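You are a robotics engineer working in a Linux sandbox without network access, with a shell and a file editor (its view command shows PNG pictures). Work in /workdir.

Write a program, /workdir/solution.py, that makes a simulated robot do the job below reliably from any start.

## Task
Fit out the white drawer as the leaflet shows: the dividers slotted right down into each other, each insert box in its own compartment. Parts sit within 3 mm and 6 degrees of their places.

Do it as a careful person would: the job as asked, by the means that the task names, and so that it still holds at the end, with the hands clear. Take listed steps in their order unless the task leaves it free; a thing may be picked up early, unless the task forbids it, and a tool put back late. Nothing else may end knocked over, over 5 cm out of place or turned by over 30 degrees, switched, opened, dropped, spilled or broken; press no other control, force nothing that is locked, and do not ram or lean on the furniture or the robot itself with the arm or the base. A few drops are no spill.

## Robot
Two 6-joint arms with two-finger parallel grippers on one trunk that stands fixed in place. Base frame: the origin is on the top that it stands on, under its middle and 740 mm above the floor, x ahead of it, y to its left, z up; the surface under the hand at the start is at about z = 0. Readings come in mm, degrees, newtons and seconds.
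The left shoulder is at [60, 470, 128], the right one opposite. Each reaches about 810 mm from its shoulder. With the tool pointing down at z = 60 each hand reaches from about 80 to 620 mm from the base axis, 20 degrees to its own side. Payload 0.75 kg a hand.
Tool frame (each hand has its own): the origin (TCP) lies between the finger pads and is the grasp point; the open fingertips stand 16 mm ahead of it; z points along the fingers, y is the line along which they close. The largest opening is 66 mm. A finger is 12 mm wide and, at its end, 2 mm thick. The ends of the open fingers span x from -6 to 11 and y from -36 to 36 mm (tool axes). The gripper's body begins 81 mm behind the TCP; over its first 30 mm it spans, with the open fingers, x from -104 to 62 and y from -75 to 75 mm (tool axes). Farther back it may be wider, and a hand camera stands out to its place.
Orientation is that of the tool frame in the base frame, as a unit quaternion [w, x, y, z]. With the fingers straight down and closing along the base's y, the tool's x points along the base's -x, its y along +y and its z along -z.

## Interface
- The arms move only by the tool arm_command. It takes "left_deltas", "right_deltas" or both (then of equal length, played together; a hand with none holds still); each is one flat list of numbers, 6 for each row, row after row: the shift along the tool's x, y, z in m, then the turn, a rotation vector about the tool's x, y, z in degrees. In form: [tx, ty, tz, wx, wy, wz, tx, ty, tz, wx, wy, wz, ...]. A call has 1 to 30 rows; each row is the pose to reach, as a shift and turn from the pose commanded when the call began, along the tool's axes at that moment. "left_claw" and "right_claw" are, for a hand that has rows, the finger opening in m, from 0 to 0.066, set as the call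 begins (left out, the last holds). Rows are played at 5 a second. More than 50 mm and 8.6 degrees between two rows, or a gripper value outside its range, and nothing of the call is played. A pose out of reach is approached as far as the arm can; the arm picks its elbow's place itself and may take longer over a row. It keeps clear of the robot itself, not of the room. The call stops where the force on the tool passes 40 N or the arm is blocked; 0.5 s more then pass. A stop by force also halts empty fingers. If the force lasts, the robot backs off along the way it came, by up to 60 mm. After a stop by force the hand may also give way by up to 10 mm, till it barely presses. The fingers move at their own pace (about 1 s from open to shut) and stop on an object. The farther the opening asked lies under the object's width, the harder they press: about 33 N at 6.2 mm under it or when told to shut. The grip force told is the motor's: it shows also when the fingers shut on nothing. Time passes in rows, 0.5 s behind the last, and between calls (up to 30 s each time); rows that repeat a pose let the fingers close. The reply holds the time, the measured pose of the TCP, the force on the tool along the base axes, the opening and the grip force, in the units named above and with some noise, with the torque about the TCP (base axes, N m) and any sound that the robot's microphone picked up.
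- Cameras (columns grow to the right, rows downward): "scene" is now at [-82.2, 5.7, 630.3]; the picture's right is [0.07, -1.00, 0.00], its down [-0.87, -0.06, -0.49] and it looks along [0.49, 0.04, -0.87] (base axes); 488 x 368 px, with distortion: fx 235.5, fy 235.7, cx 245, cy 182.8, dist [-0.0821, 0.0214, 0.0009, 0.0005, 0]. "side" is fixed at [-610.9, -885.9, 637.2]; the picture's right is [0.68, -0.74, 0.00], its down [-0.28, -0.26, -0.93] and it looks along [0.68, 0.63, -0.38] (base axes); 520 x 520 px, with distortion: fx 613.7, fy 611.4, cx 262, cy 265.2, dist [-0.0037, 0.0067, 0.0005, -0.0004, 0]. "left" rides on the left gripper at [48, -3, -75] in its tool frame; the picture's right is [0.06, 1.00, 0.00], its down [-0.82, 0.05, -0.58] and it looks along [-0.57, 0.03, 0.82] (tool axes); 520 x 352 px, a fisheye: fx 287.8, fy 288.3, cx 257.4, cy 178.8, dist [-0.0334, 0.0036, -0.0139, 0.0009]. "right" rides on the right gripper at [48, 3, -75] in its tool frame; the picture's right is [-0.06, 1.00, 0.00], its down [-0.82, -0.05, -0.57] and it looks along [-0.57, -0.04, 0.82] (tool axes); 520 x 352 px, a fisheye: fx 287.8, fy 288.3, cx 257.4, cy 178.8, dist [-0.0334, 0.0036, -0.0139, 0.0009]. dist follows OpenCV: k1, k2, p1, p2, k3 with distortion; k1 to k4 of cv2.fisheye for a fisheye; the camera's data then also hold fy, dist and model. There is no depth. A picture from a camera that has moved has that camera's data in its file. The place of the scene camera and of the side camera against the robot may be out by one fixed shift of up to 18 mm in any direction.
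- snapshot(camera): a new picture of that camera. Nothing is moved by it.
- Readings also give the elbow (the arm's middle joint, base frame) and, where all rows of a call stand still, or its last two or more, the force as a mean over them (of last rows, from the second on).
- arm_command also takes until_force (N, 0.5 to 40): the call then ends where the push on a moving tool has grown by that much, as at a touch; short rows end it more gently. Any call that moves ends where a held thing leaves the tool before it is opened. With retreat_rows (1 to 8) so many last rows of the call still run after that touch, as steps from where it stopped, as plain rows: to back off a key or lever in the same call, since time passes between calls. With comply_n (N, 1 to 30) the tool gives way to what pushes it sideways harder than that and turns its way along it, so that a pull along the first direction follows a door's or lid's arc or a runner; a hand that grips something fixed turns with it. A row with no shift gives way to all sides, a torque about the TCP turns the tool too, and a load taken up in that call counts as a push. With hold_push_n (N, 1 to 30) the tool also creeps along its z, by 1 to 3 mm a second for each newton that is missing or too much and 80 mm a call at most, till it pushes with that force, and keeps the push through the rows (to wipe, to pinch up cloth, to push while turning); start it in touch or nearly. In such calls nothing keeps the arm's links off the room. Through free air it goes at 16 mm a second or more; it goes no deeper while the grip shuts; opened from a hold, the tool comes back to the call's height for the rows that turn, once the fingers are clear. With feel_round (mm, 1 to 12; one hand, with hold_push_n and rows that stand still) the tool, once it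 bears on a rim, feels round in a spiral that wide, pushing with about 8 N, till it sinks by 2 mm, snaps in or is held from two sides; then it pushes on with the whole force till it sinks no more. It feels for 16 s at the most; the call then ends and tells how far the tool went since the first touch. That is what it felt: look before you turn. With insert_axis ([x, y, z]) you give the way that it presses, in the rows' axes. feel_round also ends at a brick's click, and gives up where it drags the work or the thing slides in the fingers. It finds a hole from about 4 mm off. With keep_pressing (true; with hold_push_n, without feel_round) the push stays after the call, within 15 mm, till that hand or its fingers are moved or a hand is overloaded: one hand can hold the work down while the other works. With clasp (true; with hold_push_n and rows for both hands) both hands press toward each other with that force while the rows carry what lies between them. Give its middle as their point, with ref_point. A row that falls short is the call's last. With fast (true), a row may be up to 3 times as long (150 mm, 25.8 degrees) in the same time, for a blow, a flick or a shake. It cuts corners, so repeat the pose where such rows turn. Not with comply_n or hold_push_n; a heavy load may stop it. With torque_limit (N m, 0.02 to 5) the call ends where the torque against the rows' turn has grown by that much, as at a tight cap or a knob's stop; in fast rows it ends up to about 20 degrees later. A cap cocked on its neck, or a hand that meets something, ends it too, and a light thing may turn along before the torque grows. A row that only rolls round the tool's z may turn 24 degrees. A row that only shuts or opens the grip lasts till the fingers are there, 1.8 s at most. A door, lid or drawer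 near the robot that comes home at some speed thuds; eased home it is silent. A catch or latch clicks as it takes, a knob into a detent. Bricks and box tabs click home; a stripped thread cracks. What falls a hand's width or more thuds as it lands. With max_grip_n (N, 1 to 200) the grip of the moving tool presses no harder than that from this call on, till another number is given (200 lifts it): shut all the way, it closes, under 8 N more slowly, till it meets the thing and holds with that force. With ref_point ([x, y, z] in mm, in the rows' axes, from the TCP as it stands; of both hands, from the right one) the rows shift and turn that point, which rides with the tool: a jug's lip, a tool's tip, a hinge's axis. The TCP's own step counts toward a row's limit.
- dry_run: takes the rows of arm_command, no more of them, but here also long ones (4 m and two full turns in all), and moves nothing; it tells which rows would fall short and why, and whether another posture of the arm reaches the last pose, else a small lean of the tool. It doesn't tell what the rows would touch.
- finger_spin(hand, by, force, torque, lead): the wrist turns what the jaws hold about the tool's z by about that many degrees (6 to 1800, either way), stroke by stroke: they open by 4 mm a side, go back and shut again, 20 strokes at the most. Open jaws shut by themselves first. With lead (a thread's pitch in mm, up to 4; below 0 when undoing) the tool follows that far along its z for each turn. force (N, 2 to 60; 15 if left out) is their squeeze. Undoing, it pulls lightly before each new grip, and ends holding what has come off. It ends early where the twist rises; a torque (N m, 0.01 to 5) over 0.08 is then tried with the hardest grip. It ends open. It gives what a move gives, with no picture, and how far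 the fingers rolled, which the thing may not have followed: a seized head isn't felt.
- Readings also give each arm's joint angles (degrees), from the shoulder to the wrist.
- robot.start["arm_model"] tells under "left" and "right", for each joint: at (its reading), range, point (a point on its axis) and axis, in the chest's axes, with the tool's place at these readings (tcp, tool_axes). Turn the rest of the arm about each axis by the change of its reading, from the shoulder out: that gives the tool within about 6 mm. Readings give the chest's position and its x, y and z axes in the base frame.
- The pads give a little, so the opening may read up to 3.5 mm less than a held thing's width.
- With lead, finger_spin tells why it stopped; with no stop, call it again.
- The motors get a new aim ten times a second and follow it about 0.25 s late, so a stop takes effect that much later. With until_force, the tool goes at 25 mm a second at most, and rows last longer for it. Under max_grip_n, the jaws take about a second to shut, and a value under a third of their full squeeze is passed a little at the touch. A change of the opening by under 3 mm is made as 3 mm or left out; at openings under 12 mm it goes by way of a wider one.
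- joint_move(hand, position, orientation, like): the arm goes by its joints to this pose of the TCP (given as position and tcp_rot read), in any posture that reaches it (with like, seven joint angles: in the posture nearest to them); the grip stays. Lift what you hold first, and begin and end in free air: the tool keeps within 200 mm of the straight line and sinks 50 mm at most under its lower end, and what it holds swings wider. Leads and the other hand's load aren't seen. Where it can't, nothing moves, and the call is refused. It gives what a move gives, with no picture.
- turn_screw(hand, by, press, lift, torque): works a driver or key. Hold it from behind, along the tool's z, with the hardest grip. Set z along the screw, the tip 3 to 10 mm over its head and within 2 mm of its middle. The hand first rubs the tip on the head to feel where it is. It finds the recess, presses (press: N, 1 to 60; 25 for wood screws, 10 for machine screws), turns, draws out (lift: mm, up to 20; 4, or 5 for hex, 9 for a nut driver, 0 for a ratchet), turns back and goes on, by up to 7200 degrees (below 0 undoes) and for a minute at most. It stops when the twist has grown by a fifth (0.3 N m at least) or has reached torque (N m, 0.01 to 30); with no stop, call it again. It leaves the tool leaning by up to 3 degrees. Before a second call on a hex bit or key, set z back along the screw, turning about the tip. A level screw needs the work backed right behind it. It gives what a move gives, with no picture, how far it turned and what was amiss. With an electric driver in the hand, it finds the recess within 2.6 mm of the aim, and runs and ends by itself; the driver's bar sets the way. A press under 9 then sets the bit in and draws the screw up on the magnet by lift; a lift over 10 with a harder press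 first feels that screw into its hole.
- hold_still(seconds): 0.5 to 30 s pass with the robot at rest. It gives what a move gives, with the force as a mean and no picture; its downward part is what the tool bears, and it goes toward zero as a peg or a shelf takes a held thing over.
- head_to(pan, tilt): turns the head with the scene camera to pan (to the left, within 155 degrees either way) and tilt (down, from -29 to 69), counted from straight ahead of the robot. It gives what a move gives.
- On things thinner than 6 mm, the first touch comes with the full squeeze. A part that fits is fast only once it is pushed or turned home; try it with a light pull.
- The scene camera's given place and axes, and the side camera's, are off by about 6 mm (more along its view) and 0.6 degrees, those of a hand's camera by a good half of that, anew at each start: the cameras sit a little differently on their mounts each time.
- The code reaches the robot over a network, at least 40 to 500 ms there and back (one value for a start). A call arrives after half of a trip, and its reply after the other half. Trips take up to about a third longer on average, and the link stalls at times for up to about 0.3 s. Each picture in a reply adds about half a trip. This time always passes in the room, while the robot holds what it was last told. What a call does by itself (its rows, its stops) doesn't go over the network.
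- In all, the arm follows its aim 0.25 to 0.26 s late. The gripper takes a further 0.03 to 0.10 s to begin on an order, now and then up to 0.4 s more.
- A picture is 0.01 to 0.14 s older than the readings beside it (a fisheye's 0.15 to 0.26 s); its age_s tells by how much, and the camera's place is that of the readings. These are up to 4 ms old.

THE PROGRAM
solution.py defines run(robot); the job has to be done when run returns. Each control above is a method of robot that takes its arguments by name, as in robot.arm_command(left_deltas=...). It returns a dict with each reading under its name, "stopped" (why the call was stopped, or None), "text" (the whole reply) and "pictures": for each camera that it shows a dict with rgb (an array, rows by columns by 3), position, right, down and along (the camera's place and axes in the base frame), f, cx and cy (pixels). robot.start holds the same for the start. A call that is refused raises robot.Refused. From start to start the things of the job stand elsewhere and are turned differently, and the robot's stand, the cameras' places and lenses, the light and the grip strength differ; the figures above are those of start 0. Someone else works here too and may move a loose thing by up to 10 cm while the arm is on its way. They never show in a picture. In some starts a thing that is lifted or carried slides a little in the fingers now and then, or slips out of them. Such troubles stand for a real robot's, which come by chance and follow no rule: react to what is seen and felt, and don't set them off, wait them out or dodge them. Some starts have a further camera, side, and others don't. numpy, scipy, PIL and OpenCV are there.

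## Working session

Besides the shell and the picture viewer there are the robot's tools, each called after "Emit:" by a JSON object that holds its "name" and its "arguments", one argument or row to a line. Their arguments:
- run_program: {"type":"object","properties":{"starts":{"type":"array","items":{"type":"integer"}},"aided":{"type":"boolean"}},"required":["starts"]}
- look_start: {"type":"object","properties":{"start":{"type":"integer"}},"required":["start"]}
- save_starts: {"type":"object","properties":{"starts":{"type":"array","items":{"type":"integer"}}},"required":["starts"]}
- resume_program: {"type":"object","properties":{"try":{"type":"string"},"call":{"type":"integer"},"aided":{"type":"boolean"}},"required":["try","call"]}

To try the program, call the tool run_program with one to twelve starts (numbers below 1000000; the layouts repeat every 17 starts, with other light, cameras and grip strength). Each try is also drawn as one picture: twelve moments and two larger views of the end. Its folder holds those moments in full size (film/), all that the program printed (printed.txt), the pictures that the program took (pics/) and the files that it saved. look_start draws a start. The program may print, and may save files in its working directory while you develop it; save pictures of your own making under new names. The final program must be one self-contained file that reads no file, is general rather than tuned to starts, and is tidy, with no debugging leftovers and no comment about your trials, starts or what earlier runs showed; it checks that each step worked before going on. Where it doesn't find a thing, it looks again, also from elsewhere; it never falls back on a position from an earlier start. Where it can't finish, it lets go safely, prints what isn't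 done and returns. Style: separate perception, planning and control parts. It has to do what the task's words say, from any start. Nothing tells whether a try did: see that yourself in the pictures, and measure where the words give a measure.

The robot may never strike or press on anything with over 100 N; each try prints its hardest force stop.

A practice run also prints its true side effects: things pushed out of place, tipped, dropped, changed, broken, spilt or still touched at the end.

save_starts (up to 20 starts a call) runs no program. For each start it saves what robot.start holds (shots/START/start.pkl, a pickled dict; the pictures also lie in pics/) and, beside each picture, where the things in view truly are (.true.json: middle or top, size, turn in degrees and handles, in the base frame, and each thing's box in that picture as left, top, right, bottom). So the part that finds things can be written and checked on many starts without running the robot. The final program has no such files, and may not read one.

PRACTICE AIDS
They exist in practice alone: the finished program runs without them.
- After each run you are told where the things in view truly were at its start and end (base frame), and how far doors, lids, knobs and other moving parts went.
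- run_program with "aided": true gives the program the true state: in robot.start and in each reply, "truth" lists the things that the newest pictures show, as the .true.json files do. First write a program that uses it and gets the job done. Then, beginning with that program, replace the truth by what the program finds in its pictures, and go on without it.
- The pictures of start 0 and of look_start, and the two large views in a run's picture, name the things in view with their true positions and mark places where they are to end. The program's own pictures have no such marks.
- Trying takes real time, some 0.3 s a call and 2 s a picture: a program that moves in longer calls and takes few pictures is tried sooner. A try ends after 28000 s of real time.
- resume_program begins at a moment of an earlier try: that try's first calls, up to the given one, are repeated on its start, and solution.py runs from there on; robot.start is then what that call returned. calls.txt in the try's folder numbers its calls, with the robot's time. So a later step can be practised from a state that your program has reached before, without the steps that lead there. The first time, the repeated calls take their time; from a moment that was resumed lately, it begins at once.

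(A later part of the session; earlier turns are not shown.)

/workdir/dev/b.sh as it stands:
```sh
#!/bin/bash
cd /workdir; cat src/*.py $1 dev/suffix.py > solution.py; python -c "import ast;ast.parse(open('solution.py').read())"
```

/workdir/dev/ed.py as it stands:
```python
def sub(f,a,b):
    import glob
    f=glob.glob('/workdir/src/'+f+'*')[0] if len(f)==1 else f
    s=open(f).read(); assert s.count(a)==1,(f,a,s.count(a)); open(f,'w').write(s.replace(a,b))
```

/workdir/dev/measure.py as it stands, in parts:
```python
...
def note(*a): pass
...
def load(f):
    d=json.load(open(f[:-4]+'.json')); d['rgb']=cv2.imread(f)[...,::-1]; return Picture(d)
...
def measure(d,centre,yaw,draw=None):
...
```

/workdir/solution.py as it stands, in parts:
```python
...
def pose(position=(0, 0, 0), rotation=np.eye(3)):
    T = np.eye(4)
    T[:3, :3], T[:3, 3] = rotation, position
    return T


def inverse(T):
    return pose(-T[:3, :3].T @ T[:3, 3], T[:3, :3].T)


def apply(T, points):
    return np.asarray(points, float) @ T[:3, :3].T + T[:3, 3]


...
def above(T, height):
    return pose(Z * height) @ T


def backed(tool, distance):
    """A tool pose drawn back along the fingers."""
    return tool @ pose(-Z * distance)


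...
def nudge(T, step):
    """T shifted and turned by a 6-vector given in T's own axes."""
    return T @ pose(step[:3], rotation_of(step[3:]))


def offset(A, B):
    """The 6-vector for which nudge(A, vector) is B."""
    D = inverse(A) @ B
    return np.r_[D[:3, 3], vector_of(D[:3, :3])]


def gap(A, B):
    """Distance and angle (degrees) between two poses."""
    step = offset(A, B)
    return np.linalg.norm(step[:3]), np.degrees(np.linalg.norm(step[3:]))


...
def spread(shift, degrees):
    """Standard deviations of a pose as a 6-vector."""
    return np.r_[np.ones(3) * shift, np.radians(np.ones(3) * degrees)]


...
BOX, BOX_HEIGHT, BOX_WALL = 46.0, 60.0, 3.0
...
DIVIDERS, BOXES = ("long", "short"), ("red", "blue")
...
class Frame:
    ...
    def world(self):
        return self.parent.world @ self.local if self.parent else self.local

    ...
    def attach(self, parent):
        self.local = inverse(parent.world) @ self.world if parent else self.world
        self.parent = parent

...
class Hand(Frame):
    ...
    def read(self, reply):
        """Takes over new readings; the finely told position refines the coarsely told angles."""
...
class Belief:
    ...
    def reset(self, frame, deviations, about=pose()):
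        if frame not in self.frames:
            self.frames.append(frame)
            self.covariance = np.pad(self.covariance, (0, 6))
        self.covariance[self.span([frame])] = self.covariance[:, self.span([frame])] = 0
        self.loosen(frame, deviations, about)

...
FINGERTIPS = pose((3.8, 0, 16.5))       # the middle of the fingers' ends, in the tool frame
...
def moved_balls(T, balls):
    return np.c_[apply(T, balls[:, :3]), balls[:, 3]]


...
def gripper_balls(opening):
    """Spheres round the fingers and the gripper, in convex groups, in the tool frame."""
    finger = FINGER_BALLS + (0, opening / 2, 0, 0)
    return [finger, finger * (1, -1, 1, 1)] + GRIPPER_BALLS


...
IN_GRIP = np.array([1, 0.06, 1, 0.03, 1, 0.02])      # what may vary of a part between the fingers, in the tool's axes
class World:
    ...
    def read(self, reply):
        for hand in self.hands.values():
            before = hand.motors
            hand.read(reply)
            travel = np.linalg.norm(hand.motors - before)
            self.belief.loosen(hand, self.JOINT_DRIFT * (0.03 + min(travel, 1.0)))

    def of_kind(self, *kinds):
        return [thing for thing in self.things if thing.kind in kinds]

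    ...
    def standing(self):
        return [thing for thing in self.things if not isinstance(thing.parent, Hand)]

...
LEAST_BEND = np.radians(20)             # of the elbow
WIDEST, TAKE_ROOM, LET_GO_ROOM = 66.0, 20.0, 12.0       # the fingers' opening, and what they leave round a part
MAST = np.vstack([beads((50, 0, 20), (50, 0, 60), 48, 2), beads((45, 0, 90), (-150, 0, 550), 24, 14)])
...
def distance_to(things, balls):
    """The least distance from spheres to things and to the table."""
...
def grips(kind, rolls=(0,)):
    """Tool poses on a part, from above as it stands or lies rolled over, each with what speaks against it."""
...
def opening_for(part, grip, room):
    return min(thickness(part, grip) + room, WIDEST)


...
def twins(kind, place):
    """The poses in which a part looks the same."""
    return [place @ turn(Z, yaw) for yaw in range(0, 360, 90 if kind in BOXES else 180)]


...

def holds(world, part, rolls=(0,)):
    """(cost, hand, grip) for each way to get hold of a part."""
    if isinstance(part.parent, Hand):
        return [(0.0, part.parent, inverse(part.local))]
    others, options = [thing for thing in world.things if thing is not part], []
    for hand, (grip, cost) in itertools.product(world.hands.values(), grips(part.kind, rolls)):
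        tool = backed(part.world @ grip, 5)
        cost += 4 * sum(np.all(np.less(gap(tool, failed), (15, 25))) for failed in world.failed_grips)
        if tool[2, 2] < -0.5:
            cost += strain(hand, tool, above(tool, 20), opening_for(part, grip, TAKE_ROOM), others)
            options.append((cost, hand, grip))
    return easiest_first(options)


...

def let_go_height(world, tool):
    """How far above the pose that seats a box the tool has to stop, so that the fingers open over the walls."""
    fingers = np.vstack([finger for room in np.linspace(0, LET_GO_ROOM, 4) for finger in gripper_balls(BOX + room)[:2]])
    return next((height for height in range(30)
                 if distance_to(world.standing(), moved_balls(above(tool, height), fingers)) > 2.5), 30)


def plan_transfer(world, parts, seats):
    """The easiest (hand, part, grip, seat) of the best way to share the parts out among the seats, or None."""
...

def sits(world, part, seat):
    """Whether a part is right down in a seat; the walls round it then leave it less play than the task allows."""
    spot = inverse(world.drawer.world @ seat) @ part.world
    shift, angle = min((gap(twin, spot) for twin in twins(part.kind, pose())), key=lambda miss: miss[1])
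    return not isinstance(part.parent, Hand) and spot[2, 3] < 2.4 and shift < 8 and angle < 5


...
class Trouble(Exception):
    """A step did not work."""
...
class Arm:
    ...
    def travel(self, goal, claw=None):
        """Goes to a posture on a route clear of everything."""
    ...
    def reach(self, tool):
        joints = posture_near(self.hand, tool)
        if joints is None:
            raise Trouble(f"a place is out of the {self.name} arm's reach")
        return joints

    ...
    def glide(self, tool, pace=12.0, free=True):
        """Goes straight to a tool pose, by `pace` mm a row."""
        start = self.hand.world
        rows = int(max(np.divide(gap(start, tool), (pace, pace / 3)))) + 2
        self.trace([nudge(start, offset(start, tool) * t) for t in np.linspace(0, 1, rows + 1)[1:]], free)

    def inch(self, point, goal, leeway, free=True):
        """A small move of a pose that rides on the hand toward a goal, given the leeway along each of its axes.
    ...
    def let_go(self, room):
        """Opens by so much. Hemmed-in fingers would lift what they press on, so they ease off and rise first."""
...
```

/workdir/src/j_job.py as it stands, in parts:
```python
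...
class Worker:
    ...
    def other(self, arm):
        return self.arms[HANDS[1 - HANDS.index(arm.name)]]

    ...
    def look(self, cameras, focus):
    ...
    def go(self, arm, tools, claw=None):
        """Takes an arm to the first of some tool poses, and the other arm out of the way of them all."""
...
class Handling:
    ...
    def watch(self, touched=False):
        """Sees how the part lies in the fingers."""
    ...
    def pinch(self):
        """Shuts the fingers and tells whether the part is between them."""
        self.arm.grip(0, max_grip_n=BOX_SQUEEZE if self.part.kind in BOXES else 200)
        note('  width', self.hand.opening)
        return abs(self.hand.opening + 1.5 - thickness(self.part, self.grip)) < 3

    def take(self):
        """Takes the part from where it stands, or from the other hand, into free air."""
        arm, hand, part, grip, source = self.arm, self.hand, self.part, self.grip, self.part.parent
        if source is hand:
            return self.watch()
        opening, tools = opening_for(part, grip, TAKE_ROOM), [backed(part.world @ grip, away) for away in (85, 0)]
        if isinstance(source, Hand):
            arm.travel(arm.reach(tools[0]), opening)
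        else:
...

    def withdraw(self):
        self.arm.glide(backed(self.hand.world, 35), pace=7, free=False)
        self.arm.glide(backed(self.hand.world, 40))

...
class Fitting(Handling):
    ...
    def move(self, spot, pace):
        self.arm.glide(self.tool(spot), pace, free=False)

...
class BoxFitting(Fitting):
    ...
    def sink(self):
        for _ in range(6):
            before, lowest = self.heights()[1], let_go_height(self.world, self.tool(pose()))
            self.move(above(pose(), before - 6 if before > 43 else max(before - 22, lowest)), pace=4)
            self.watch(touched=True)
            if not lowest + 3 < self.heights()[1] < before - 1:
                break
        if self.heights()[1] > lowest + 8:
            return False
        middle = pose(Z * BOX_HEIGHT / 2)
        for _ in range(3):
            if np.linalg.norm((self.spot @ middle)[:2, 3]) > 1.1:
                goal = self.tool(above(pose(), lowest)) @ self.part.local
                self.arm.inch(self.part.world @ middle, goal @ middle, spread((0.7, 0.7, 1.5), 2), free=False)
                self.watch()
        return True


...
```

```bash
cd /workdir && for r in 023_start241 022_start228 022_start224; do echo "#### $r"; awk '/=== FIT red.*seat \[-81/{p=1} p{print} /RELEASED/{p=0}' runs/$r/log.txt | grep -v LOOK | cut -c1-170; done
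```

```text
#### 023_start241
[265 527s] === FIT red left grip [ 0.  0. 47.] 0.00 seat [-81. -54.] 180.00
[270 540s]   approach 34 [-0.5 -0.8  1.5  0.1  0.3  0.1]
[272 543s]   approach 0 [-0.9  0.6 -1.   0.2 -0.1 -0.1]
[273 546s]   width 44.30
[276 551s]   at [82.1 83.8] [149.2 -84.5  83.    1.8  -0.5 -45.9] F [-0.2  0.2 -2. ] grip [-0.  -0.1  0.2  0.  -1.3  0.1]
[277 554s] ! DROP
[278 556s] TROUBLE test drop
[280 561s]   width 0.00
[284 574s] stock drawer 0.95 short holder 0.98 short 0.96 short 0.95 blue 0.96 red 0.96 blue 0.96 leaflet 0.00 long holder 0.96 long 0.97 long 0.98 short 0.91
[286 581s] search red 0.84 0.99 2161.83
[286 581s] ! found red [308.1 200.2  23.6] 144.85 90.86
[286 581s] SEARCH 91 True
[289 597s] inspect 0.97 s 0.97/16 z-0.2 s 0.91/5 z0.1 l 0.77/1 z-0.3 l 0.97/17 z-0.2 s 0.96/13 z0.1
[292 607s] inspect 0.99 s 0.97/14 z-0.5 s 0.97/24 z-0.1 l 0.99/47 z-1.1 l 0.99/38 z-0.2 s 0.95/9 z-0.2
[292 607s] === FIT red right grip [ 0.  0. 47.] 0.00 seat [81. 54.] 180.00
[296 615s]   approach 34 [ 0.5  1.9 -0.2 -0.3  0.1 -0.1]
[298 618s]   approach 0 [-0.5  0.3 -0.5  0.   0.1  0.1]
[299 621s]   width 44.30
[302 626s]   at [83.4 84.6] [-116.5  -29.9   84.     0.1    1.2  -67.9] F [ 0.4  0.1 -1.8] grip [-0.3  0.2  1.9 -0.2 -0.4 -0.1]
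[305 636s]   at [78.5 79.1] [ 0.4  1.4 78.8  0.6 -0.1 -0.1] F [-2.5 -4.7 -1.3] grip [-0.2  0.2  1.9 -0.  -0.7 -0. ]
[306 636s]   lookout [ 1.1 -0.1  2.  -0.   0.8  0. ]
[310 641s]   at [78.8 79.6] [ 0.4  1.3 79.2  0.6 -0.3  0. ] F [-2.8 -4.2 -1.5] grip [-0.4  0.2  2.2 -0.1 -0.4  0. ]
[311 645s]    inch [ 0.4 -1.  -0.9 -0.3  0.1  0. ] 1.05
[313 645s]   at [58.5 58.8] [ 0.5 -0.7 58.7 -0.3  0.2  0.1] F [ 0.2 -0.3  0.8] grip [-0.4  0.2  2.  -0.1 -0.4  0.1]
[313 645s]   lined up [ 0.5 -0.7 -1.3 -0.3  0.2  0.1] 0.93
[316 649s]   at [40.5 41.1] [ 0.3 -1.3 40.8 -0.2 -0.5  0.1] F [0.2 0.3 1.1] grip [-0.3  0.2  1.7  0.1 -0.1  0.1]
[319 652s]   at [18.5 19.3] [-0.3 -0.2 18.9 -0.1 -0.9  0. ] F [-0.8 -1.1  0.3] grip [-0.3  0.1  1.8  0.1  1.   0.1]
[322 655s]   at [8.9 9.1] [ 0.4 -0.5  9.  -0.2  0.1 -0.2] F [-1.8 -3.6 -0.3] grip [-0.3  0.1  1.8  0.1  0.7  0.1]
[327 662s] inspect 0.99 s 0.99/60 z-0.0 s 0.98/56 z-0.0 r 0.97/32 z-0.5 l 0.98/73 z-0.0 l 0.99/88 z-0.1 s 0.99/58 z0.1
[327 662s]   RELEASED [-0.9 -0.2] [ 1.   0.5 -0.5  0.4 -0.3  0.3]
[370 784s] === FIT red left grip [ 0.  0. 47.] 10.00 seat [-81. -54.] 180.00
[375 795s]   approach 34 [-3.  -0.4  0.2 -0.2 -0.6 -0.1]
[377 798s]   approach 0 [-0.2  1.1  0.3  0.2  0.   0.1]
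[378 801s]   width 44.30
[381 807s]   at [117.8 138.1] [-121.7 -119.3  127.9   19.4   21.4   96.6] F [ 1.1 -0.8  1.2] grip [ 0.1 -0.2  2.2  0.3 -0.4 -0. ]
[383 813s]   at [80.  80.5] [-2.3 -2.  80.3 -0.3  0.4 -0. ] F [ 1.9 -2.9 -0.2] grip [ 0.2 -0.1  2.3  0.2 -0.1  0. ]
[384 813s]   lookout [ 1.3  0.2  1.4 -0.1  1.3  0.3]
[389 823s]   at [80.2 80.8] [-2.3 -1.9 80.5 -0.3  0.4 -0. ] F [ 2.3 -3.  -0.3] grip [ 0.1 -0.2  2.4  0.3 -0.1 -0. ]
[390 828s]    inch [-1.3 -1.1  1.3 -0.3  0.3 -0.2] 1.68
[391 829s]    inch [-0.6 -0.2  0.7 -0.1  0.2 -0.1] 0.63
[393 829s]   at [60.3 60.5] [-0.6 -0.2 60.4  0.   0.2 -0.1] F [ 0.7 -1.   0.5] grip [ 0.2 -0.2  2.3  0.2 -0.2 -0.1]
[393 829s]   lined up [-0.6 -0.2  0.4  0.   0.2 -0.1] 0.63
[396 833s]   at [40.4 40.6] [-0.7  0.2 40.5 -0.2  0.1  0.2] F [ 0.3 -0.   1.1] grip [ 0.1 -0.2  2.6  0.2 -0.1 -0. ]
[399 836s]   at [17.4 17.5] [ 0.3  1.5 17.4  0.  -0.1 -0. ] F [ 0.3 -0.6  1. ] grip [ 0.1 -0.2  2.6  0.2 -0.1  0. ]
[402 839s]   at [7.9 7.9] [-1.1  0.2  7.9 -0.1 -0.  -0. ] F [ 0.1 -0.9  1.2] grip [ 0.2 -0.2  2.5  0.2  0.   0.1]
[405 842s]   at [7.1 8.1] [-1.  -1.9  7.6 -1.2 -0.  -0. ] F [ 0.8 -1.   0.1] grip [ 0.3 -0.2  2.5  0.3  0.9  0.1]
[408 844s]   at [7.4 8.1] [ 0.2 -0.5  7.7 -0.6 -0.3 -0.1] F [-0.4  0.5 -0.1] grip [ 0.3 -0.2  2.4  0.3  0.5  0.1]
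[413 852s] inspect 0.95 s 0.99/44 z0.0 s 0.97/50 z-0.0 r 0.88/11 z-0.2 l 0.99/79 z0.1 l 0.99/65 z-0.2 s 0.98/53 z0.3 r 0.96/31 z-0.8
[413 852s]   RELEASED [-1.4 -0.2] [-1.3 -1.1 -0.8  0.8 -0.7 -0.6]
#### 022_start228
[254 410s] === FIT red left grip [ 0.  0. 47.] 0.00 seat [-81. -54.] 90.00
[258 419s]   approach 34 [-0.1 -0.5 -0.4  0.3 -0.6  0. ]
[260 422s]   approach 0 [-1.1 -1.  -0.6  0.1 -0.2  0.2]
[261 425s]   width 44.40
[264 430s]   at [79.  80.7] [224.2 206.5  79.9   0.6   1.3  17.8] F [-0.2  0.4 -1.9] grip [-0.7 -0.1  0.7  0.3 -0.7  0.1]
[267 438s]   at [77.8 78.6] [-0.   2.  78.2  0.9  0.   0.2] F [ 2.4 -4.1  0.2] grip [-0.8 -0.1  0.7  0.3 -0.7  0. ]
[268 438s]   lookout [ 1.4 -0.1  2.  -0.2  0.8  0.5]
[272 444s]   at [78.1 79. ] [ 0.1  2.  78.6  0.9 -0.3  0.2] F [ 2.1 -3.9  0.3] grip [-1.  -0.1  1.   0.2 -0.3 -0. ]
[273 447s]    inch [-0.5 -0.1  0.5  0.1 -0.1 -0.2] 0.51
[275 447s]   at [60.5 60.5] [-0.7  0.  60.5  0.1  0.  -0.1] F [-0.4 -0.5  1. ] grip [-1.  -0.1  0.9  0.2 -0.5 -0. ]
[275 447s]   lined up [-0.7  0.   0.5  0.1  0.  -0.1] 0.62
[278 450s]   at [39.6 39.8] [-0.   0.5 39.7  0.2  0.  -0. ] F [ 0.4 -0.7  0.8] grip [-1.  -0.1  1.1  0.1 -0.3 -0. ]
[281 453s]   at [17.3 17.9] [ 0.7 -0.5 17.6  0.1 -0.6  0.1] F [ 0.8 -0.5  0.8] grip [-0.9 -0.1  1.2  0.1  0.4  0. ]
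[284 456s]   at [5.6 7.6] [-2.6 -0.1  6.6  0.1  2.4  0.1] F [-0.3 -0.6  0.8] grip [-1.2 -0.1  1.3  0.1 -1.9  0.1]
[287 457s]   at [5.4 7.4] [-2.6 -0.3  6.4  0.1  2.4  0.1] F [ 0.3 -1.4  0. ] grip [-1.2 -0.1  1.3  0.1 -1.9  0.1]
[290 459s]   at [5.4 7.4] [-2.5 -0.3  6.4  0.1  2.3  0.1] F [ 0.2 -0.9 -0.4] grip [-1.2 -0.1  1.3  0.1 -1.9  0.1]
[293 461s]   at [5.5 7.4] [-2.5 -0.3  6.4  0.1  2.3  0.1] F [ 0.6 -1.  -0.3] grip [-1.2 -0.   1.3  0.1 -1.9  0.1]
[298 468s] inspect 0.98 l 0.99/75 z-0.2 l 0.99/58 z-0.3 s 0.98/30 z0.0 s 0.94/42 z-0.2 s 0.99/36 z-0.1 r 0.97/35 z0.5 r 0.90/10 z0.4
[298 468s]   RELEASED [0.2 0.9] [ 0.4 -1.3  0.5 -0.3  0.6  0.1]
#### 022_start224
[226 466s] === FIT red left grip [ 0.  0. 47.] 0.00 seat [-81. -54.] -90.00
[231 480s]   approach 34 [ 1.2 -2.   0.3  0.2 -0.  -0.3]
[233 484s]   approach 0 [-0.4  0.4  0.   0.1 -0.2  0.2]
[234 487s]   width 44.30
[237 493s]   at [83.7 85.5] [ -81.2 -151.4   84.6   -0.7   -2.1  -47. ] F [-0.1  0.1 -2.1] grip [ 1.6 -0.   1.8  0.1 -1.1 -0. ]
[240 503s]   at [78.6 79.1] [ 0.3 -2.1 78.9 -0.3  0.3  0.1] F [-1.5  3.2 -0.6] grip [ 1.5 -0.1  1.7  0.1 -1.   0. ]
[241 503s]   lookout [ 0.9  0.3  1.5  0.4  1.1 -1.2]
[245 510s]   at [78.8 79.8] [ 0.2 -2.1 79.3 -0.4  0.8  0.2] F [-1.2  3.1 -0.6] grip [ 1.3 -0.1  2.   0.2 -0.5  0. ]
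[246 515s]    inch [-0.1  2.1  0.1  0.1  0.4 -0.1] 1.92
[247 517s]    inch [-0.1  1.4  0.1 -0.   0.4 -0.1] 1.32
[248 519s]    inch [-0.4  1.  -0.  -0.1  0.4 -0.2] 1.02
[250 519s]   at [59.7 60.3] [-0.4  0.8 60.  -0.1  0.5 -0.1] F [ 0.8 -0.9 -0. ] grip [ 1.3 -0.1  1.9  0.2 -0.4  0.1]
[250 519s]   lined up [-0.4  0.8 -0.  -0.1  0.5 -0.1] 0.85
[253 522s]   at [39.6 40.4] [ 0.9 -0.3 40.  -0.  -0.9 -0.1] F [ 0.1 -0.5  0.8] grip [ 1.3 -0.1  1.8  0.3 -1.2  0.2]
[256 527s]   at [17.6 18.8] [-2.9 -0.3 18.2 -0.2  1.3  0.3] F [ 0.2 -0.2  0.7] grip [ 1.5 -0.1  1.9  0.3  0.3  0.2]
[259 530s]   at [5.9 7.5] [ 2.7  1.7  6.7 -0.  -2.   0.1] F [-0.2 -0.1  1. ] grip [ 1.  -0.1  2.2  0.3 -1.7  0.2]
[262 533s]   at [5.6 7.3] [ 1.2 -1.3  6.5 -0.7 -1.4  0. ] F [-0.8  2.3 -1.2] grip [ 1.1 -0.   2.2  0.3 -1.5  0.2]
[267 542s] inspect 0.98 l 0.98/63 z-0.3 l 0.99/82 z-0.2 s 0.98/54 z0.1 s 0.99/63 z0.5 s 0.97/52 z-0.1 r 0.96/34 z-0.2
[267 542s]   RELEASED [-0.5  0.1] [-0.9  0.1 -0.2 -0.3 -0.4  0.6]
```

```bash
cd /workdir && cat > dev/b1.py <<'EOF'
import pickle,glob,numpy as np,re,os
np.set_printoptions(suppress=True,precision=1,linewidth=200)
M=pickle.load(open('/tmp/measure.pkl','rb'))
rows=[]
for d,rs in M.items():
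    if not os.path.exists(d+'/rec.pkl'): continue
    R=pickle.load(open(d+'/rec.pkl','rb'))['rec']
    def W(fr,i): return fr[i]['local'] if fr[i]['parent'] is None else W(fr,fr[i]['parent'])@fr[i]['local']
    for k,seat,e,a,te in rs:
        if k not in('red','blue'): continue
        pre=first=last=None
        for r in R:
            fr=r['after']; D=[i for i,f in enumerate(fr) if f['kind']=='drawer']
            if not D: continue
            for i,f in enumerate(fr):
                if f['kind']==k:
                    T=np.linalg.inv(W(fr,D[0]))@W(fr,i); m=(T@[0,0,30,1])[:3]-[*seat,39]
                    if np.linalg.norm(m[:2])<8:
                        if f['parent']==D[0]:
                            last=m
                            if first is None: first=m
                        elif f['parent'] is not None and 'name' in fr[f['parent']]:
                            pre=m; first=None; H=np.linalg.inv(W(fr,D[0]))@W(fr,f['parent']); ax=H[:2,1]; tilt=T[:2,2]*57.3; hand=fr[f['parent']]['name']
        if pre is None or first is None: continue
        rows.append(np.r_[pre[:2],first[:2],last[:2],e[:2],te,np.abs(ax)])
        print(d[5:],k[0],seat,hand[0],'ax',np.round(ax),'pre',pre,'tilt',tilt,'rel',first[:2],'end',last[:2],'meas',e[:2],'true',te)
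A=np.array(rows)
names=['pre','rel','end','meas','true']
for i in range(5):
    print(names[i],'rms %.2f'%np.sqrt((A[:,2*i:2*i+2]**2).mean()),*['-%s %.2f'%(names[j],np.sqrt(((A[:,2*i:2*i+2]-A[:,2*j:2*j+2])**2).mean())) for j in range(i)])
best=(A[:,4:6]+A[:,6:8]+A[:,8:10])/3; cl=A[:,10:12]>.7
print('along closing',np.sqrt((best[cl]**2).mean()),'across',np.sqrt((best[~cl]**2).mean()))
EOF
python3 dev/b1.py
```

```text
023_start238 r [-81. -54.] l ax [-1.  0.] pre [-0.2 -0.4  7.9] tilt [-0.1  0.7] rel [0.9 1.5] end [1.  1.5] meas [0.9 0.7] true [1.2 1.4]
023_start238 r [81. 54.] l ax [-0. -1.] pre [-0.4 -0.6  3.9] tilt [-0. -0.] rel [-1.2  0.6] end [-1.   0.9] meas [-0.7  0.3] true [-1.2  1.7]
023_start238 b [ 27. -54.] r ax [-1. -0.] pre [-0.4  0.7  8.9] tilt [ 0.3 -0.4] rel [0.1 0. ] end [0.1 0. ] meas [0. 0.] true [ 1.  -0.3]
023_start238 b [-27.   0.] l ax [0. 1.] pre [0.5 0.  3.7] tilt [-0.3 -0.1] rel [0.9 0.1] end [ 1.  -0.4] meas [ 1.4 -0.8] true [2.  0.4]
023_start239 r [-81. -54.] l ax [-1.  0.] pre [1.2 0.5 3.4] tilt [-0.2  1.5] rel [1.1 0.5] end [0.2 0.5] meas [0.6 1. ] true [0.6 0.8]
023_start239 r [81. 54.] r ax [-0. -1.] pre [-0.6 -0.6 16.4] tilt [-0.5 -0.1] rel [1.3 0.1] end [1.3 1.4] meas [1.5 0.9] true [-0.1  0.3]
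023_start239 b [ 27. -54.] r ax [-1.  0.] pre [ 0.6 -0.1  7.7] tilt [ 0.2 -2. ] rel [2.6 0.1] end [1.7 0.1] meas [1.6 0. ] true [ 2.2 -0.6]
023_start239 b [-27.   0.] l ax [0. 1.] pre [ 0.5 -0.8  8. ] tilt [-0.1 -0.1] rel [ 0.3 -0.4] end [ 0.3 -0.5] meas [ 0.7 -0.6] true [ 0.2 -0.3]
023_start240 r [-81. -54.] l ax [-1.  0.] pre [-0.3 -0.4  9.1] tilt [ 0.  -0.2] rel [0.3 0.2] end [0.  0.2] meas [-0.1  0.4] true [0.6 0. ]
023_start240 r [81. 54.] r ax [-0. -1.] pre [0.  0.2 5.4] tilt [ 0.1 -0.1] rel [-0.4 -1.2] end [-0.7 -1.2] meas [-0.  -1.4] true [-0.8 -0.5]
023_start240 b [ 27. -54.] r ax [-1.  0.] pre [-0.3  0.1  4.9] tilt [0.1 0.1] rel [0.1 1.3] end [0.6 1.5] meas [0.2 0.9] true [0.2 1.8]
023_start240 b [-27.   0.] l ax [-1. -0.] pre [-0.6 -0.5  2.4] tilt [ 0.  -0.2] rel [ 0.  -0.9] end [0.2 0. ] meas [0.2 0.6] true [ 0.1 -1.2]
023_start241 r [-81. -54.] l ax [-1.  0.] pre [-0.1  0.1  7.7] tilt [ 0.3 -0.6] rel [1.6 1.5] end [2.  1.8] meas [2.2 2.2] true [2.1 1.1]
023_start241 r [81. 54.] r ax [-0. -1.] pre [-0.4  0.4  9. ] tilt [-0.1 -0.2] rel [-0.8 -0.2] end [-0.  -0.1] meas [ 0.5 -0.3] true [-0.8  0.3]
023_start241 b [ 27. -54.] r ax [-1.  0.] pre [-0.9 -0.6  7.6] tilt [ 0.2 -0. ] rel [-0.2  0.3] end [0.4 0.1] meas [0. 0.] true [-0.6  0.6]
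023_start241 b [-27.   0.] l ax [0. 1.] pre [0.5 1.5 4. ] tilt [ 0.2 -0.6] rel [1.9 0.7] end [1.5 0.7] meas [1.6 0.4] true [1.3 1.1]
023_start242 r [-81. -54.] l ax [-1. -0.] pre [-0.8  0.4 11.5] tilt [-0.1  0.2] rel [-0.2  0.8] end [-0.9  1. ] meas [-0.5  0.3] true [-1.1  1.2]
023_start242 r [81. 54.] r ax [ 0. -1.] pre [ 0.6 -0.1 11.7] tilt [ 0.  -0.1] rel [ 0.6 -0.8] end [ 0.5 -0.3] meas [-0.6  0.5] true [ 0.9 -0.1]
023_start242 b [ 27. -54.] r ax [-1. -0.] pre [-0.9 -0.5 11.2] tilt [0.4 0.1] rel [0.2 0.6] end [0.5 0.6] meas [0.8 0.4] true [0.2 0.8]
023_start242 b [-27.   0.] l ax [0. 1.] pre [0.4 0.2 3.1] tilt [ 0.4 -0.2] rel [1.1 0.1] end [ 1.5 -0.2] meas [ 1.7 -0.5] true [1.4 0.2]
023_start243 r [-81. -54.] l ax [-1.  0.] pre [0.5 0.4 8.6] tilt [-0.3  0.1] rel [1.2 1.1] end [1.1 0.1] meas [ 0.2 -0.5] true [1.4 0.8]
023_start243 r [81. 54.] r ax [-1.  0.] pre [-0.6 -0.8  8.2] tilt [0.2 0.6] rel [-1.5  1.1] end [-1.7  0.7] meas [-1.2  0.4] true [-1.7  1.3]
023_start243 b [ 27. -54.] r ax [-1. -0.] pre [-0.4 -0.2  0.8] tilt [ 0.  -1.8] rel [ 0.  -0.8] end [-0.7 -1.2] meas [-1.1 -0.8] true [ 0.4 -1. ]
023_start243 b [-27.   0.] l ax [0. 1.] pre [ 0.1 -0.5  8.2] tilt [ 0.3 -0.1] rel [ 0.6 -0.7] end [ 0.3 -1.2] meas [ 0.5 -0.9] true [ 1.2 -1.1]
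023_start245 r [-81. -54.] l ax [-1. -0.] pre [ 0.4 -0.3  6.1] tilt [-0.1  0.4] rel [-0.2  0.8] end [-1.   1.6] meas [-0.7  1.3] true [-0.2  1.6]
023_start245 r [81. 54.] l ax [ 0. -1.] pre [ 0.4 -0.9  7.5] tilt [-0.1  0. ] rel [ 0.2 -0.2] end [0.1 0.6] meas [-0.1  1.4] true [-0.1  0.4]
023_start245 b [ 27. -54.] r ax [-1. -0.] pre [-0.5  0.1  1.4] tilt [0.1 1.4] rel [-0.5  1.4] end [-1.3  1.5] meas [-1.   1.3] true [-0.2  1.5]
023_start245 b [-27.   0.] l ax [-0.  1.] pre [-0.7  0.1  4.3] tilt [0.6 0.1] rel [0.8 0.9] end [0.1 0.9] meas [0.6 0.6] true [0.8 1.5]
023_start246 r [-81. -54.] l ax [-1.  0.] pre [0.2 0.1 6.3] tilt [ 0.2 -0.3] rel [ 0.7 -0.9] end [ 0.3 -2. ] meas [ 0.6 -1.8] true [ 0.7 -0.9]
023_start246 r [81. 54.] l ax [-1. -0.] pre [-0.   0.1  6.2] tilt [ 0.2 -0.5] rel [-0.2 -0.8] end [-0.6 -0.7] meas [ 0.3 -1.5] true [-1.2 -1. ]
023_start246 b [ 27. -54.] l ax [-1.  0.] pre [-0.1 -1.1  2.7] tilt [-0.1  0.2] rel [-0.2 -0.2] end [-0.4 -0.2] meas [-0.9  1.1] true [ 0.3 -0.1]
023_start246 b [-27.   0.] r ax [ 1. -0.] pre [0.7 0.4 4.2] tilt [-0.3 -0. ] rel [-0.5  0.9] end [-0.3  1. ] meas [-0.2  1.1] true [-0.1  1.9]
023_start247 r [-81. -54.] l ax [-1. -0.] pre [-0.2  0.   8.1] tilt [0.7 0.1] rel [0.6 0.2] end [0.1 0.4] meas [-0.7  0.6] true [1.2 0.4]
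023_start247 r [81. 54.] r ax [ 0. -1.] pre [ 0.7 -0.4  6. ] tilt [-0.3  0.2] rel [ 0.7 -0.3] end [0.3 0.7] meas [0. 1.] true [0.1 0.6]
023_start247 b [ 27. -54.] r ax [-1. -0.] pre [0.3 0.6 4. ] tilt [ 0.1 -0.2] rel [0.5 0.5] end [0.8 0.2] meas [0.8 0.5] true [1.2 0.5]
023_start247 b [-27.   0.] l ax [-0.  1.] pre [-0.3  0.5  3.3] tilt [ 0.5 -0. ] rel [ 0.8 -0.1] end [0.6 0.5] meas [0.4 1. ] true [1.1 0.5]
023_start249 r [-81. -54.] l ax [-1. -0.] pre [-0.  -0.3  4.6] tilt [-0.2  0.2] rel [-0.3  0.9] end [-0.4  1.4] meas [-0.   1.6] true [-0.7  0.7]
023_start249 r [81. 54.] r ax [-0. -1.] pre [-0.5  0.7  8.8] tilt [-0.1 -0.3] rel [-1.8  0.3] end [-1.5  0.3] meas [-0.7 -0. ] true [-2.1  0.2]
023_start249 b [ 27. -54.] r ax [-1. -0.] pre [-0.2 -0.7  3.2] tilt [0.2 0.4] rel [-0.  -0.2] end [ 0.7 -0.8] meas [ 1.1 -1.3] true [-0.5 -0.7]
023_start249 b [-27.   0.] l ax [0. 1.] pre [ 0.   0.9 10.6] tilt [ 0.2 -0.4] rel [ 0.7 -0.1] end [0.7 0.6] meas [1.4 0.7] true [0.5 0.6]
022_start224 r [-81. -54.] l ax [-1.  0.] pre [-0.9 -0.4  6.5] tilt [0.7 1.4] rel [0.2 1. ] end [0.4 1.4] meas [0.7 1.8] true [-0.1  1.8]
022_start224 r [81. 54.] r ax [-0. -1.] pre [ 0.5 -0.6  6.4] tilt [0.4 0.2] rel [ 1.1 -0.1] end [ 1.8 -0.3] meas [ 2.  -0.5] true [1.2 0.6]
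022_start224 b [ 27. -54.] r ax [-1.  0.] pre [ 0.1 -0.6  2.2] tilt [0.3 0.2] rel [-0.  -0.1] end [ 0.5 -0.4] meas [0. 0.] true [0.4 0.7]
022_start224 b [-27.   0.] l ax [0. 1.] pre [0.4 0.2 1.5] tilt [0.4 0. ] rel [0.6 0.2] end [1.1 1.1] meas [1.6 1.1] true [1.3 1.1]
022_start226 r [-81. -54.] l ax [-1.  0.] pre [0.9 0.4 4.7] tilt [-0.1 -1.7] rel [-0.4  1. ] end [-0.9  1.3] meas [-0.6  1.2] true [-0.6  0.8]
022_start226 r [81. 54.] r ax [-0. -1.] pre [-0.1  0.1  9.1] tilt [0.8 0. ] rel [ 0.2 -0.6] end [ 0.2 -0. ] meas [0.1 0.9] true [ 0.2 -0.8]
022_start226 b [ 27. -54.] r ax [-1. -0.] pre [0.1 1.  5.1] tilt [ 0.  -0.3] rel [-0.5  0.1] end [-1.   1.1] meas [-0.8  1. ] true [-0.6  0.1]
022_start226 b [-27.   0.] l ax [-0.  1.] pre [ 0.9 -0.5  3.7] tilt [-0.4 -0.1] rel [0.6 0.2] end [ 0.7 -0.3] meas [ 0.5 -0.1] true [ 0.3 -0.1]
022_start227 r [-81. -54.] l ax [1. 0.] pre [0.6 0.2 5.5] tilt [ 0. -0.] rel [0.8 0.7] end [0.7 0.9] meas [0.9 0.3] true [0.6 0.8]
022_start227 r [81. 54.] l ax [ 1. -0.] pre [ 0.1 -0.8  7.7] tilt [0.2 0.4] rel [-0.7 -0.1] end [-0.9 -0.5] meas [-0.2  0.3] true [-1.  -0.8]
022_start227 b [ 27. -54.] r ax [-1. -0.] pre [-1.1 -0.1  2.1] tilt [ 0.3 -0.1] rel [-0.7  0.7] end [-0.3  0.6] meas [0.  0.3] true [-0.9  0.1]
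022_start227 b [-27.   0.] l ax [1. 0.] pre [ 0.9  0.5 -0.2] tilt [-0.1  0.1] rel [0.9 0.6] end [0.7 1.4] meas [0.7 1.3] true [1.1 0.8]
022_start228 r [-81. -54.] l ax [-1. -0.] pre [ 0.3 -1.3  6.4] tilt [0.1 2.3] rel [1.  0.7] end [1.2 0.9] meas [2.1 1.7] true [0.8 0.6]
022_start228 r [81. 54.] r ax [ 0. -1.] pre [-0.8  0.1  6.2] tilt [0.3 0. ] rel [-0.3 -2.2] end [-0.3 -1.4] meas [ 0.3 -1.5] true [-0.  -1.6]
022_start228 b [ 27. -54.] r ax [-1.  0.] pre [ 0.5 -0.6  3.1] tilt [ 0.  -0.8] rel [0.1 1.2] end [-0.9  1.5] meas [-0.7  1.3] true [0.8 1.5]
022_start228 b [-27.   0.] l ax [0. 1.] pre [ 0.  -0.5  4. ] tilt [-0.1  0.1] rel [0.8 0.3] end [ 0.7 -0.2] meas [ 1.  -0.2] true [0.8 0.5]
022_start229 r [-81. -54.] l ax [-1.  0.] pre [-0.1 -1.   9.4] tilt [0.1 0.1] rel [0.5 1.3] end [-0.2  0.3] meas [0.4 0.5] true [-0.1  1.2]
022_start229 r [81. 54.] r ax [1. 0.] pre [-0.6  0.9  5.5] tilt [0.1 0.2] rel [-0.5 -0.1] end [1.2 0.5] meas [-0.1  2.1] true [0.  0.9]
022_start229 b [ 27. -54.] l ax [-1.  0.] pre [ 0.1 -0.1  4.1] tilt [-0.4 -1.7] rel [-0.  0.] end [ 0.8 -0.3] meas [ 0.1 -0.1] true [ 0.3 -0.1]
022_start229 b [-27.   0.] r ax [ 1. -0.] pre [-0.6  0.2  2.7] tilt [-0. -0.] rel [-0.1  0.9] end [-0.9  0.8] meas [-0.9  1. ] true [-0.1  1.9]
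022_start231 r [-81. -54.] l ax [-1. -0.] pre [-0.5  0.2  7.7] tilt [0.5 0.8] rel [0.5 0.8] end [1.3 1.1] meas [1.1 0.3] true [1.2 1.4]
022_start231 r [81. 54.] r ax [-0. -1.] pre [ 0.4 -0.5  6.8] tilt [0.4 0.1] rel [-1.1 -1.1] end [-1.1 -1.1] meas [-0.9 -0.9] true [-0.9 -0.4]
022_start231 b [ 27. -54.] r ax [-1.  0.] pre [0.1 0.2 7.4] tilt [-0.1 -0.5] rel [-0.8  0.7] end [-1.4  0.8] meas [-1.5  0.8] true [-0.8  1.5]
022_start231 b [-27.   0.] l ax [-0.  1.] pre [0.4 1.  3.8] tilt [ 0.1 -0. ] rel [0.2 0.7] end [0.1 0.2] meas [ 0.4 -0. ] true [0.2 1.5]
022_start232 r [-81. -54.] l ax [-1. -0.] pre [-0.9 -0.3  6. ] tilt [0.4 0. ] rel [0.4 0.1] end [0.4 0.4] meas [0.6 0.5] true [ 1.3 -0.2]
022_start232 r [81. 54.] r ax [ 0. -1.] pre [-0.3 -0.6  6.7] tilt [0.5 0. ] rel [-1.6 -1.3] end [-2.  -1.1] meas [-1.  -1.5] true [-1.  -1.7]
022_start232 b [ 27. -54.] r ax [1. 0.] pre [-0.2  0.5  4.4] tilt [ 0.  -0.2] rel [0.9 0.4] end [1.4 0.4] meas [1.8 0.7] true [1.4 0.4]
022_start232 b [-27.   0.] l ax [0. 1.] pre [0.5 0.5 4.6] tilt [-0.1 -0.1] rel [0.8 0.1] end [1.3 0.8] meas [1.7 1.3] true [ 1.6 -0.3]
022_start233 r [-81. -54.] r ax [ 1. -0.] pre [0.2 0.  6.7] tilt [0.2 0.1] rel [0.2 0.6] end [0.2 0.4] meas [ 0.8 -0.6] true [0.5 1.1]
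022_start233 r [81. 54.] l ax [ 0. -1.] pre [0.8 0.  6.5] tilt [-1.  -0.2] rel [ 0.6 -0. ] end [ 1.4 -0.7] meas [ 1.1 -0.3] true [ 2.3 -1.3]
022_start233 b [ 27. -54.] l ax [ 1. -0.] pre [ 0.3  0.1 -0.6] tilt [-0.3  0. ] rel [0.4 0.3] end [0.2 1.2] meas [-0.1  1.8] true [0.7 0.5]
022_start233 b [-27.   0.] r ax [0. 1.] pre [-0.7 -0.1  4.6] tilt [-0.1  0. ] rel [ 0.7 -1.2] end [ 1.9 -1.2] meas [ 1.6 -1.1] true [ 1.3 -1.6]
022_start234 r [-81. -54.] l ax [-1. -0.] pre [0.2 0.  6.5] tilt [0.  2.4] rel [1.  0.7] end [1.  0.2] meas [1.8 0.1] true [1. 0.]
022_start234 r [81. 54.] r ax [-0. -1.] pre [ 0.5  0.4 11.4] tilt [-0.   0.2] rel [ 0.2 -0.7] end [ 0.3 -0.6] meas [ 0.3 -0.4] true [ 0. -1.]
022_start234 b [ 27. -54.] r ax [-1. -0.] pre [ 0.6 -0.1  3.1] tilt [-0.5 -0.5] rel [ 0.6 -0.7] end [ 0.3 -0.7] meas [-0.  -0.6] true [ 1. -1.]
022_start234 b [-27.   0.] l ax [-0.  1.] pre [ 0.8 -0.2  4. ] tilt [-0.1  0. ] rel [-1.1 -0. ] end [-1.5 -0.4] meas [-1.  -0.7] true [-1.  0.]
022_start235 r [-81. -54.] l ax [-1. -0.] pre [-0.3  0.4  8.2] tilt [-0.  -1.6] rel [-0.5  1.1] end [-0.3  0.3] meas [0.6 0.6] true [0.4 1.8]
022_start235 r [81. 54.] r ax [ 0. -1.] pre [-0.5  0.1 14.6] tilt [0.1 0.1] rel [-0.1 -2. ] end [-0.1 -1.9] meas [-0.  -1.6] true [ 0.2 -1.8]
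022_start235 b [ 27. -54.] r ax [-1.  0.] pre [-0.3 -0.9  0.5] tilt [0.2 1.2] rel [-0.6 -0.8] end [-1.6 -0.2] meas [-1.  -0.6] true [0.4 0. ]
022_start235 b [-27.   0.] l ax [-0.  1.] pre [ 0.2 -0.3  5. ] tilt [-0.1 -0.1] rel [-0.3 -0.4] end [-0.6 -0.9] meas [-0.3 -1. ] true [ 0.3 -0.1]
022_start236 r [-81. -54.] r ax [1. 0.] pre [-0.5  0.3  7. ] tilt [ 0.3 -1. ] rel [-0.5 -1.4] end [ 0.2 -0.9] meas [-0.3 -0.4] true [0.6 0.2]
022_start236 r [81. 54.] l ax [ 0. -1.] pre [-0.1 -0.   7.4] tilt [ 0.4 -0.1] rel [0.  0.5] end [-0.1  0.3] meas [-0.   0.1] true [ 0.9 -0.1]
022_start236 b [ 27. -54.] l ax [1. 0.] pre [-0.4  0.3  4.4] tilt [0.1 1. ] rel [0.4 0.7] end [0.3 1.3] meas [0.7 0.5] true [0.6 0.9]
022_start236 b [-27.   0.] r ax [0. 1.] pre [ 0.1 -0.6  7.7] tilt [-0.4  0.3] rel [-0.6 -1.2] end [-0.5 -0.7] meas [-1.  -0.1] true [-0.3 -0.9]
pre rms 0.52
rel rms 0.79 -pre 0.86
end rms 0.91 -pre 0.98 -rel 0.51
meas rms 0.93 -pre 1.03 -rel 0.67 -end 0.48
true rms 0.97 -pre 1.01 -rel 0.53 -end 0.62 -meas 0.78
along closing 0.7923039411934905 across 0.9242910541264082
```

```bash
cd /workdir && cp -r src old/src_024 && cp solution.py old/solution_024.py && python3 - <<'EOF'
exec(open('dev/ed.py').read())
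# planning
sub('h','''WIDEST, TAKE_ROOM''','''TOLERANCE = 3.0                         # how far from its place a part may sit
WIDEST, TAKE_ROOM''')
sub('h','''def let_go_height(world, tool):
    """How far above the pose that seats a box the tool has to stop, so that the fingers open over the walls."""
    fingers = np.vstack([finger for room in np.linspace(0, LET_GO_ROOM, 4) for finger in gripper_balls(BOX + room)[:2]])
    return next((height for height in range(30)
                 if distance_to(world.standing(), moved_balls(above(tool, height), fingers)) > 2.5), 30)


''','')
sub('h','''def holds(world, part, rolls=(0,)):''','''def finger_lift(world, tool):
    """How far above a pose that holds a box in the drawer the tool has to stay, for the fingers to clear the walls."""
    fingers = np.vstack([finger for room in np.linspace(0, LET_GO_ROOM, 4) for finger in gripper_balls(BOX + room)[:2]])
    walls = world.of_kind("drawer", *DIVIDERS)
    return next((lift for lift in range(30) if distance_to(walls, moved_balls(above(tool, lift), fingers)) > 2.5), 30)


def holds(world, part, rolls=(0,)):''')
sub('h','''grips(part.kind, rolls)):
        tool = backed''','''grips(part.kind, rolls)):
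        if part.kind in BOXES and part.parent is world.drawer:
            lift = finger_lift(world, part.world @ grip)
            grip, cost = above(grip, lift), cost + lift
        tool = backed''')
sub('h','''def sits(world, part, seat):
    """Whether a part is right down in a seat; the walls round it then leave it less play than the task allows."""
    spot = inverse(world.drawer.world @ seat) @ part.world
    shift, angle = min((gap(twin, spot) for twin in twins(part.kind, pose())), key=lambda miss: miss[1])
    return not isinstance(part.parent, Hand) and spot[2, 3] < 2.4 and shift < 8 and angle < 5
''','''def off_centre(world, part, seat):
    """How far a part's middle lies to the side of a seat's."""
    return np.linalg.norm(apply(inverse(world.drawer.world @ seat), part.middle)[:2])


def sits(world, part, seat):
    """Whether a part is right down in a seat. A divider's slots then leave it less play than the task allows."""
    spot = inverse(world.drawer.world @ seat) @ part.world
    angle = min(gap(twin, spot)[1] for twin in twins(part.kind, pose()))
    in_place = off_centre(world, part, seat) < (TOLERANCE if part.kind in BOXES else 8)
    return not isinstance(part.parent, Hand) and spot[2, 3] < 2.4 and in_place and angle < 5
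''')
# control
s=open('src/j_job.py').read()
a=s.index('    def take(self):'); b=s.index('    def withdraw(self):')
s=s[:a]+'''    def grasp(self):
        """Guides the open fingers round the part and shuts them on it."""
        hand, part, grip = self.hand, self.part, self.grip
        self.world.failed_grips.append(part.world @ grip)        # until it has worked
        for away in (34, 0):
            for _ in range(3):
                self.arm.glide(backed(part.world @ grip, away), pace=5 + away / 5, free=away > 0 or not part.fallen)
                self.worker.look(self.eyes, part)
                miss = offset(backed(part.world @ grip, away) @ FINGERTIPS, hand.world @ FINGERTIPS)
                note('  approach', away, miss * _D6)
                if np.all(np.abs(miss) < spread(np.add((2.5, 1.3, 2), away / 15), 2)):
                    break
        if not self.pinch():
            raise Trouble(f"the fingers missed the {part.title}")
        self.world.failed_grips.pop()
        part.attach(hand)
        tips = grip @ FINGERTIPS
        tips = nudge(tips, offset(tips, inverse(part.local) @ FINGERTIPS) * IN_GRIP)
        part.local = FINGERTIPS @ inverse(tips)
        self.world.belief.reset(part, spread((1, 0.3, 1), (1.5, 2, 0.5)), tips)

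    def take(self):
        """Takes the part from where it stands, or from the other hand, into free air."""
        arm, hand, part, grip, source = self.arm, self.hand, self.part, self.grip, self.part.parent
        if source is hand:
            return self.watch()
        opening, tools = opening_for(part, grip, TAKE_ROOM), [backed(part.world @ grip, away) for away in (85, 0)]
        if isinstance(source, Hand):
            arm.travel(arm.reach(tools[0]), opening)
        else:
            self.worker.go(arm, tools, opening)
        self.worker.look(self.eyes, part)
        self.grasp()
        if isinstance(source, Hand):
            giver = self.worker.other(arm)
            giver.let_go(TAKE_ROOM)
            giver.glide(backed(source.world, 80), pace=8, free=False)
        else:
            arm.glide(above(hand.world, 30), pace=6, free=False)
            arm.glide(above(hand.world, 65))
        return self.watch()

'''+s[b:]
open('src/j_job.py','w').write(s)
sub('j','let_go_height(self.world, self.tool(pose()))','finger_lift(self.world, self.tool(pose()))')
sub('j','''        middle = pose(Z * BOX_HEIGHT / 2)
        for _ in range(3):
            if np.linalg.norm((self.spot @ middle)[:2, 3]) > 1.1:
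                goal = self.tool(above(pose(), lowest)) @ self.part.local
                self.arm.inch(self.part.world @ middle, goal @ middle, spread((0.7, 0.7, 1.5), 2), free=False)
                self.watch()
        return True
''','''        self.centre(lowest)
        return True

    def centre(self, height):
        middle = pose(Z * BOX_HEIGHT / 2)
        for _ in range(3):
            if off_centre(self.world, self.part, self.seat) > 1.1:
                goal = self.tool(above(pose(), height)) @ self.part.local
                self.arm.inch(self.part.world @ middle, goal @ middle, spread((0.7, 0.7, 1.5), 2), free=False)
                self.watch()

    def release(self):
        """A box that lands well off the middle of its compartment is taken by the rim and set down again."""
        super().release()
        for _ in range(3):
            if off_centre(self.world, self.part, self.seat) > TOLERANCE - 1:
                self.grip = above(self.grip, finger_lift(self.world, self.part.world @ self.grip))
                note('! adjust', off_centre(self.world, self.part, self.seat), (self.grip @ FINGERTIPS)[2, 3])
                self.arm.grip(WIDEST)
                self.grasp()
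                self.move(above(pose(), 3), pace=3)
                self.watch(touched=True)
                self.centre(3)
                super().release()
''')
EOF
cat > dev/x_adjust.py <<'EOF'


# dev: every box is adjusted once whatever its offset, and in some starts one is taken out and fitted anew
_oc = off_centre
_FORCE = {'next': None, 'refit': None, 'n': 0}
def off_centre(world, part, seat):
    if _FORCE['next'] is part and part.parent is world.drawer:
        _FORCE['next'] = None
        return 2.5
    if _FORCE['refit'] is part:
        if part.parent is world.drawer: return max(3.5, _oc(world, part, seat))
        _FORCE['refit'] = None
    return _oc(world, part, seat)
_brel = BoxFitting.release
def _br(self):
    _FORCE['next'] = self.part; _FORCE['n'] += 1
    _brel(self)
    if _FORCE['n'] == _FORCE.setdefault('k', 1 + _N['call'] % 4): _FORCE['refit'] = self.part; note('! refit')
BoxFitting.release = _br
EOF
grep -n let_go_height -r src dev; dev/b.sh dev/x_adjust.py && echo built
```

```text
built
```

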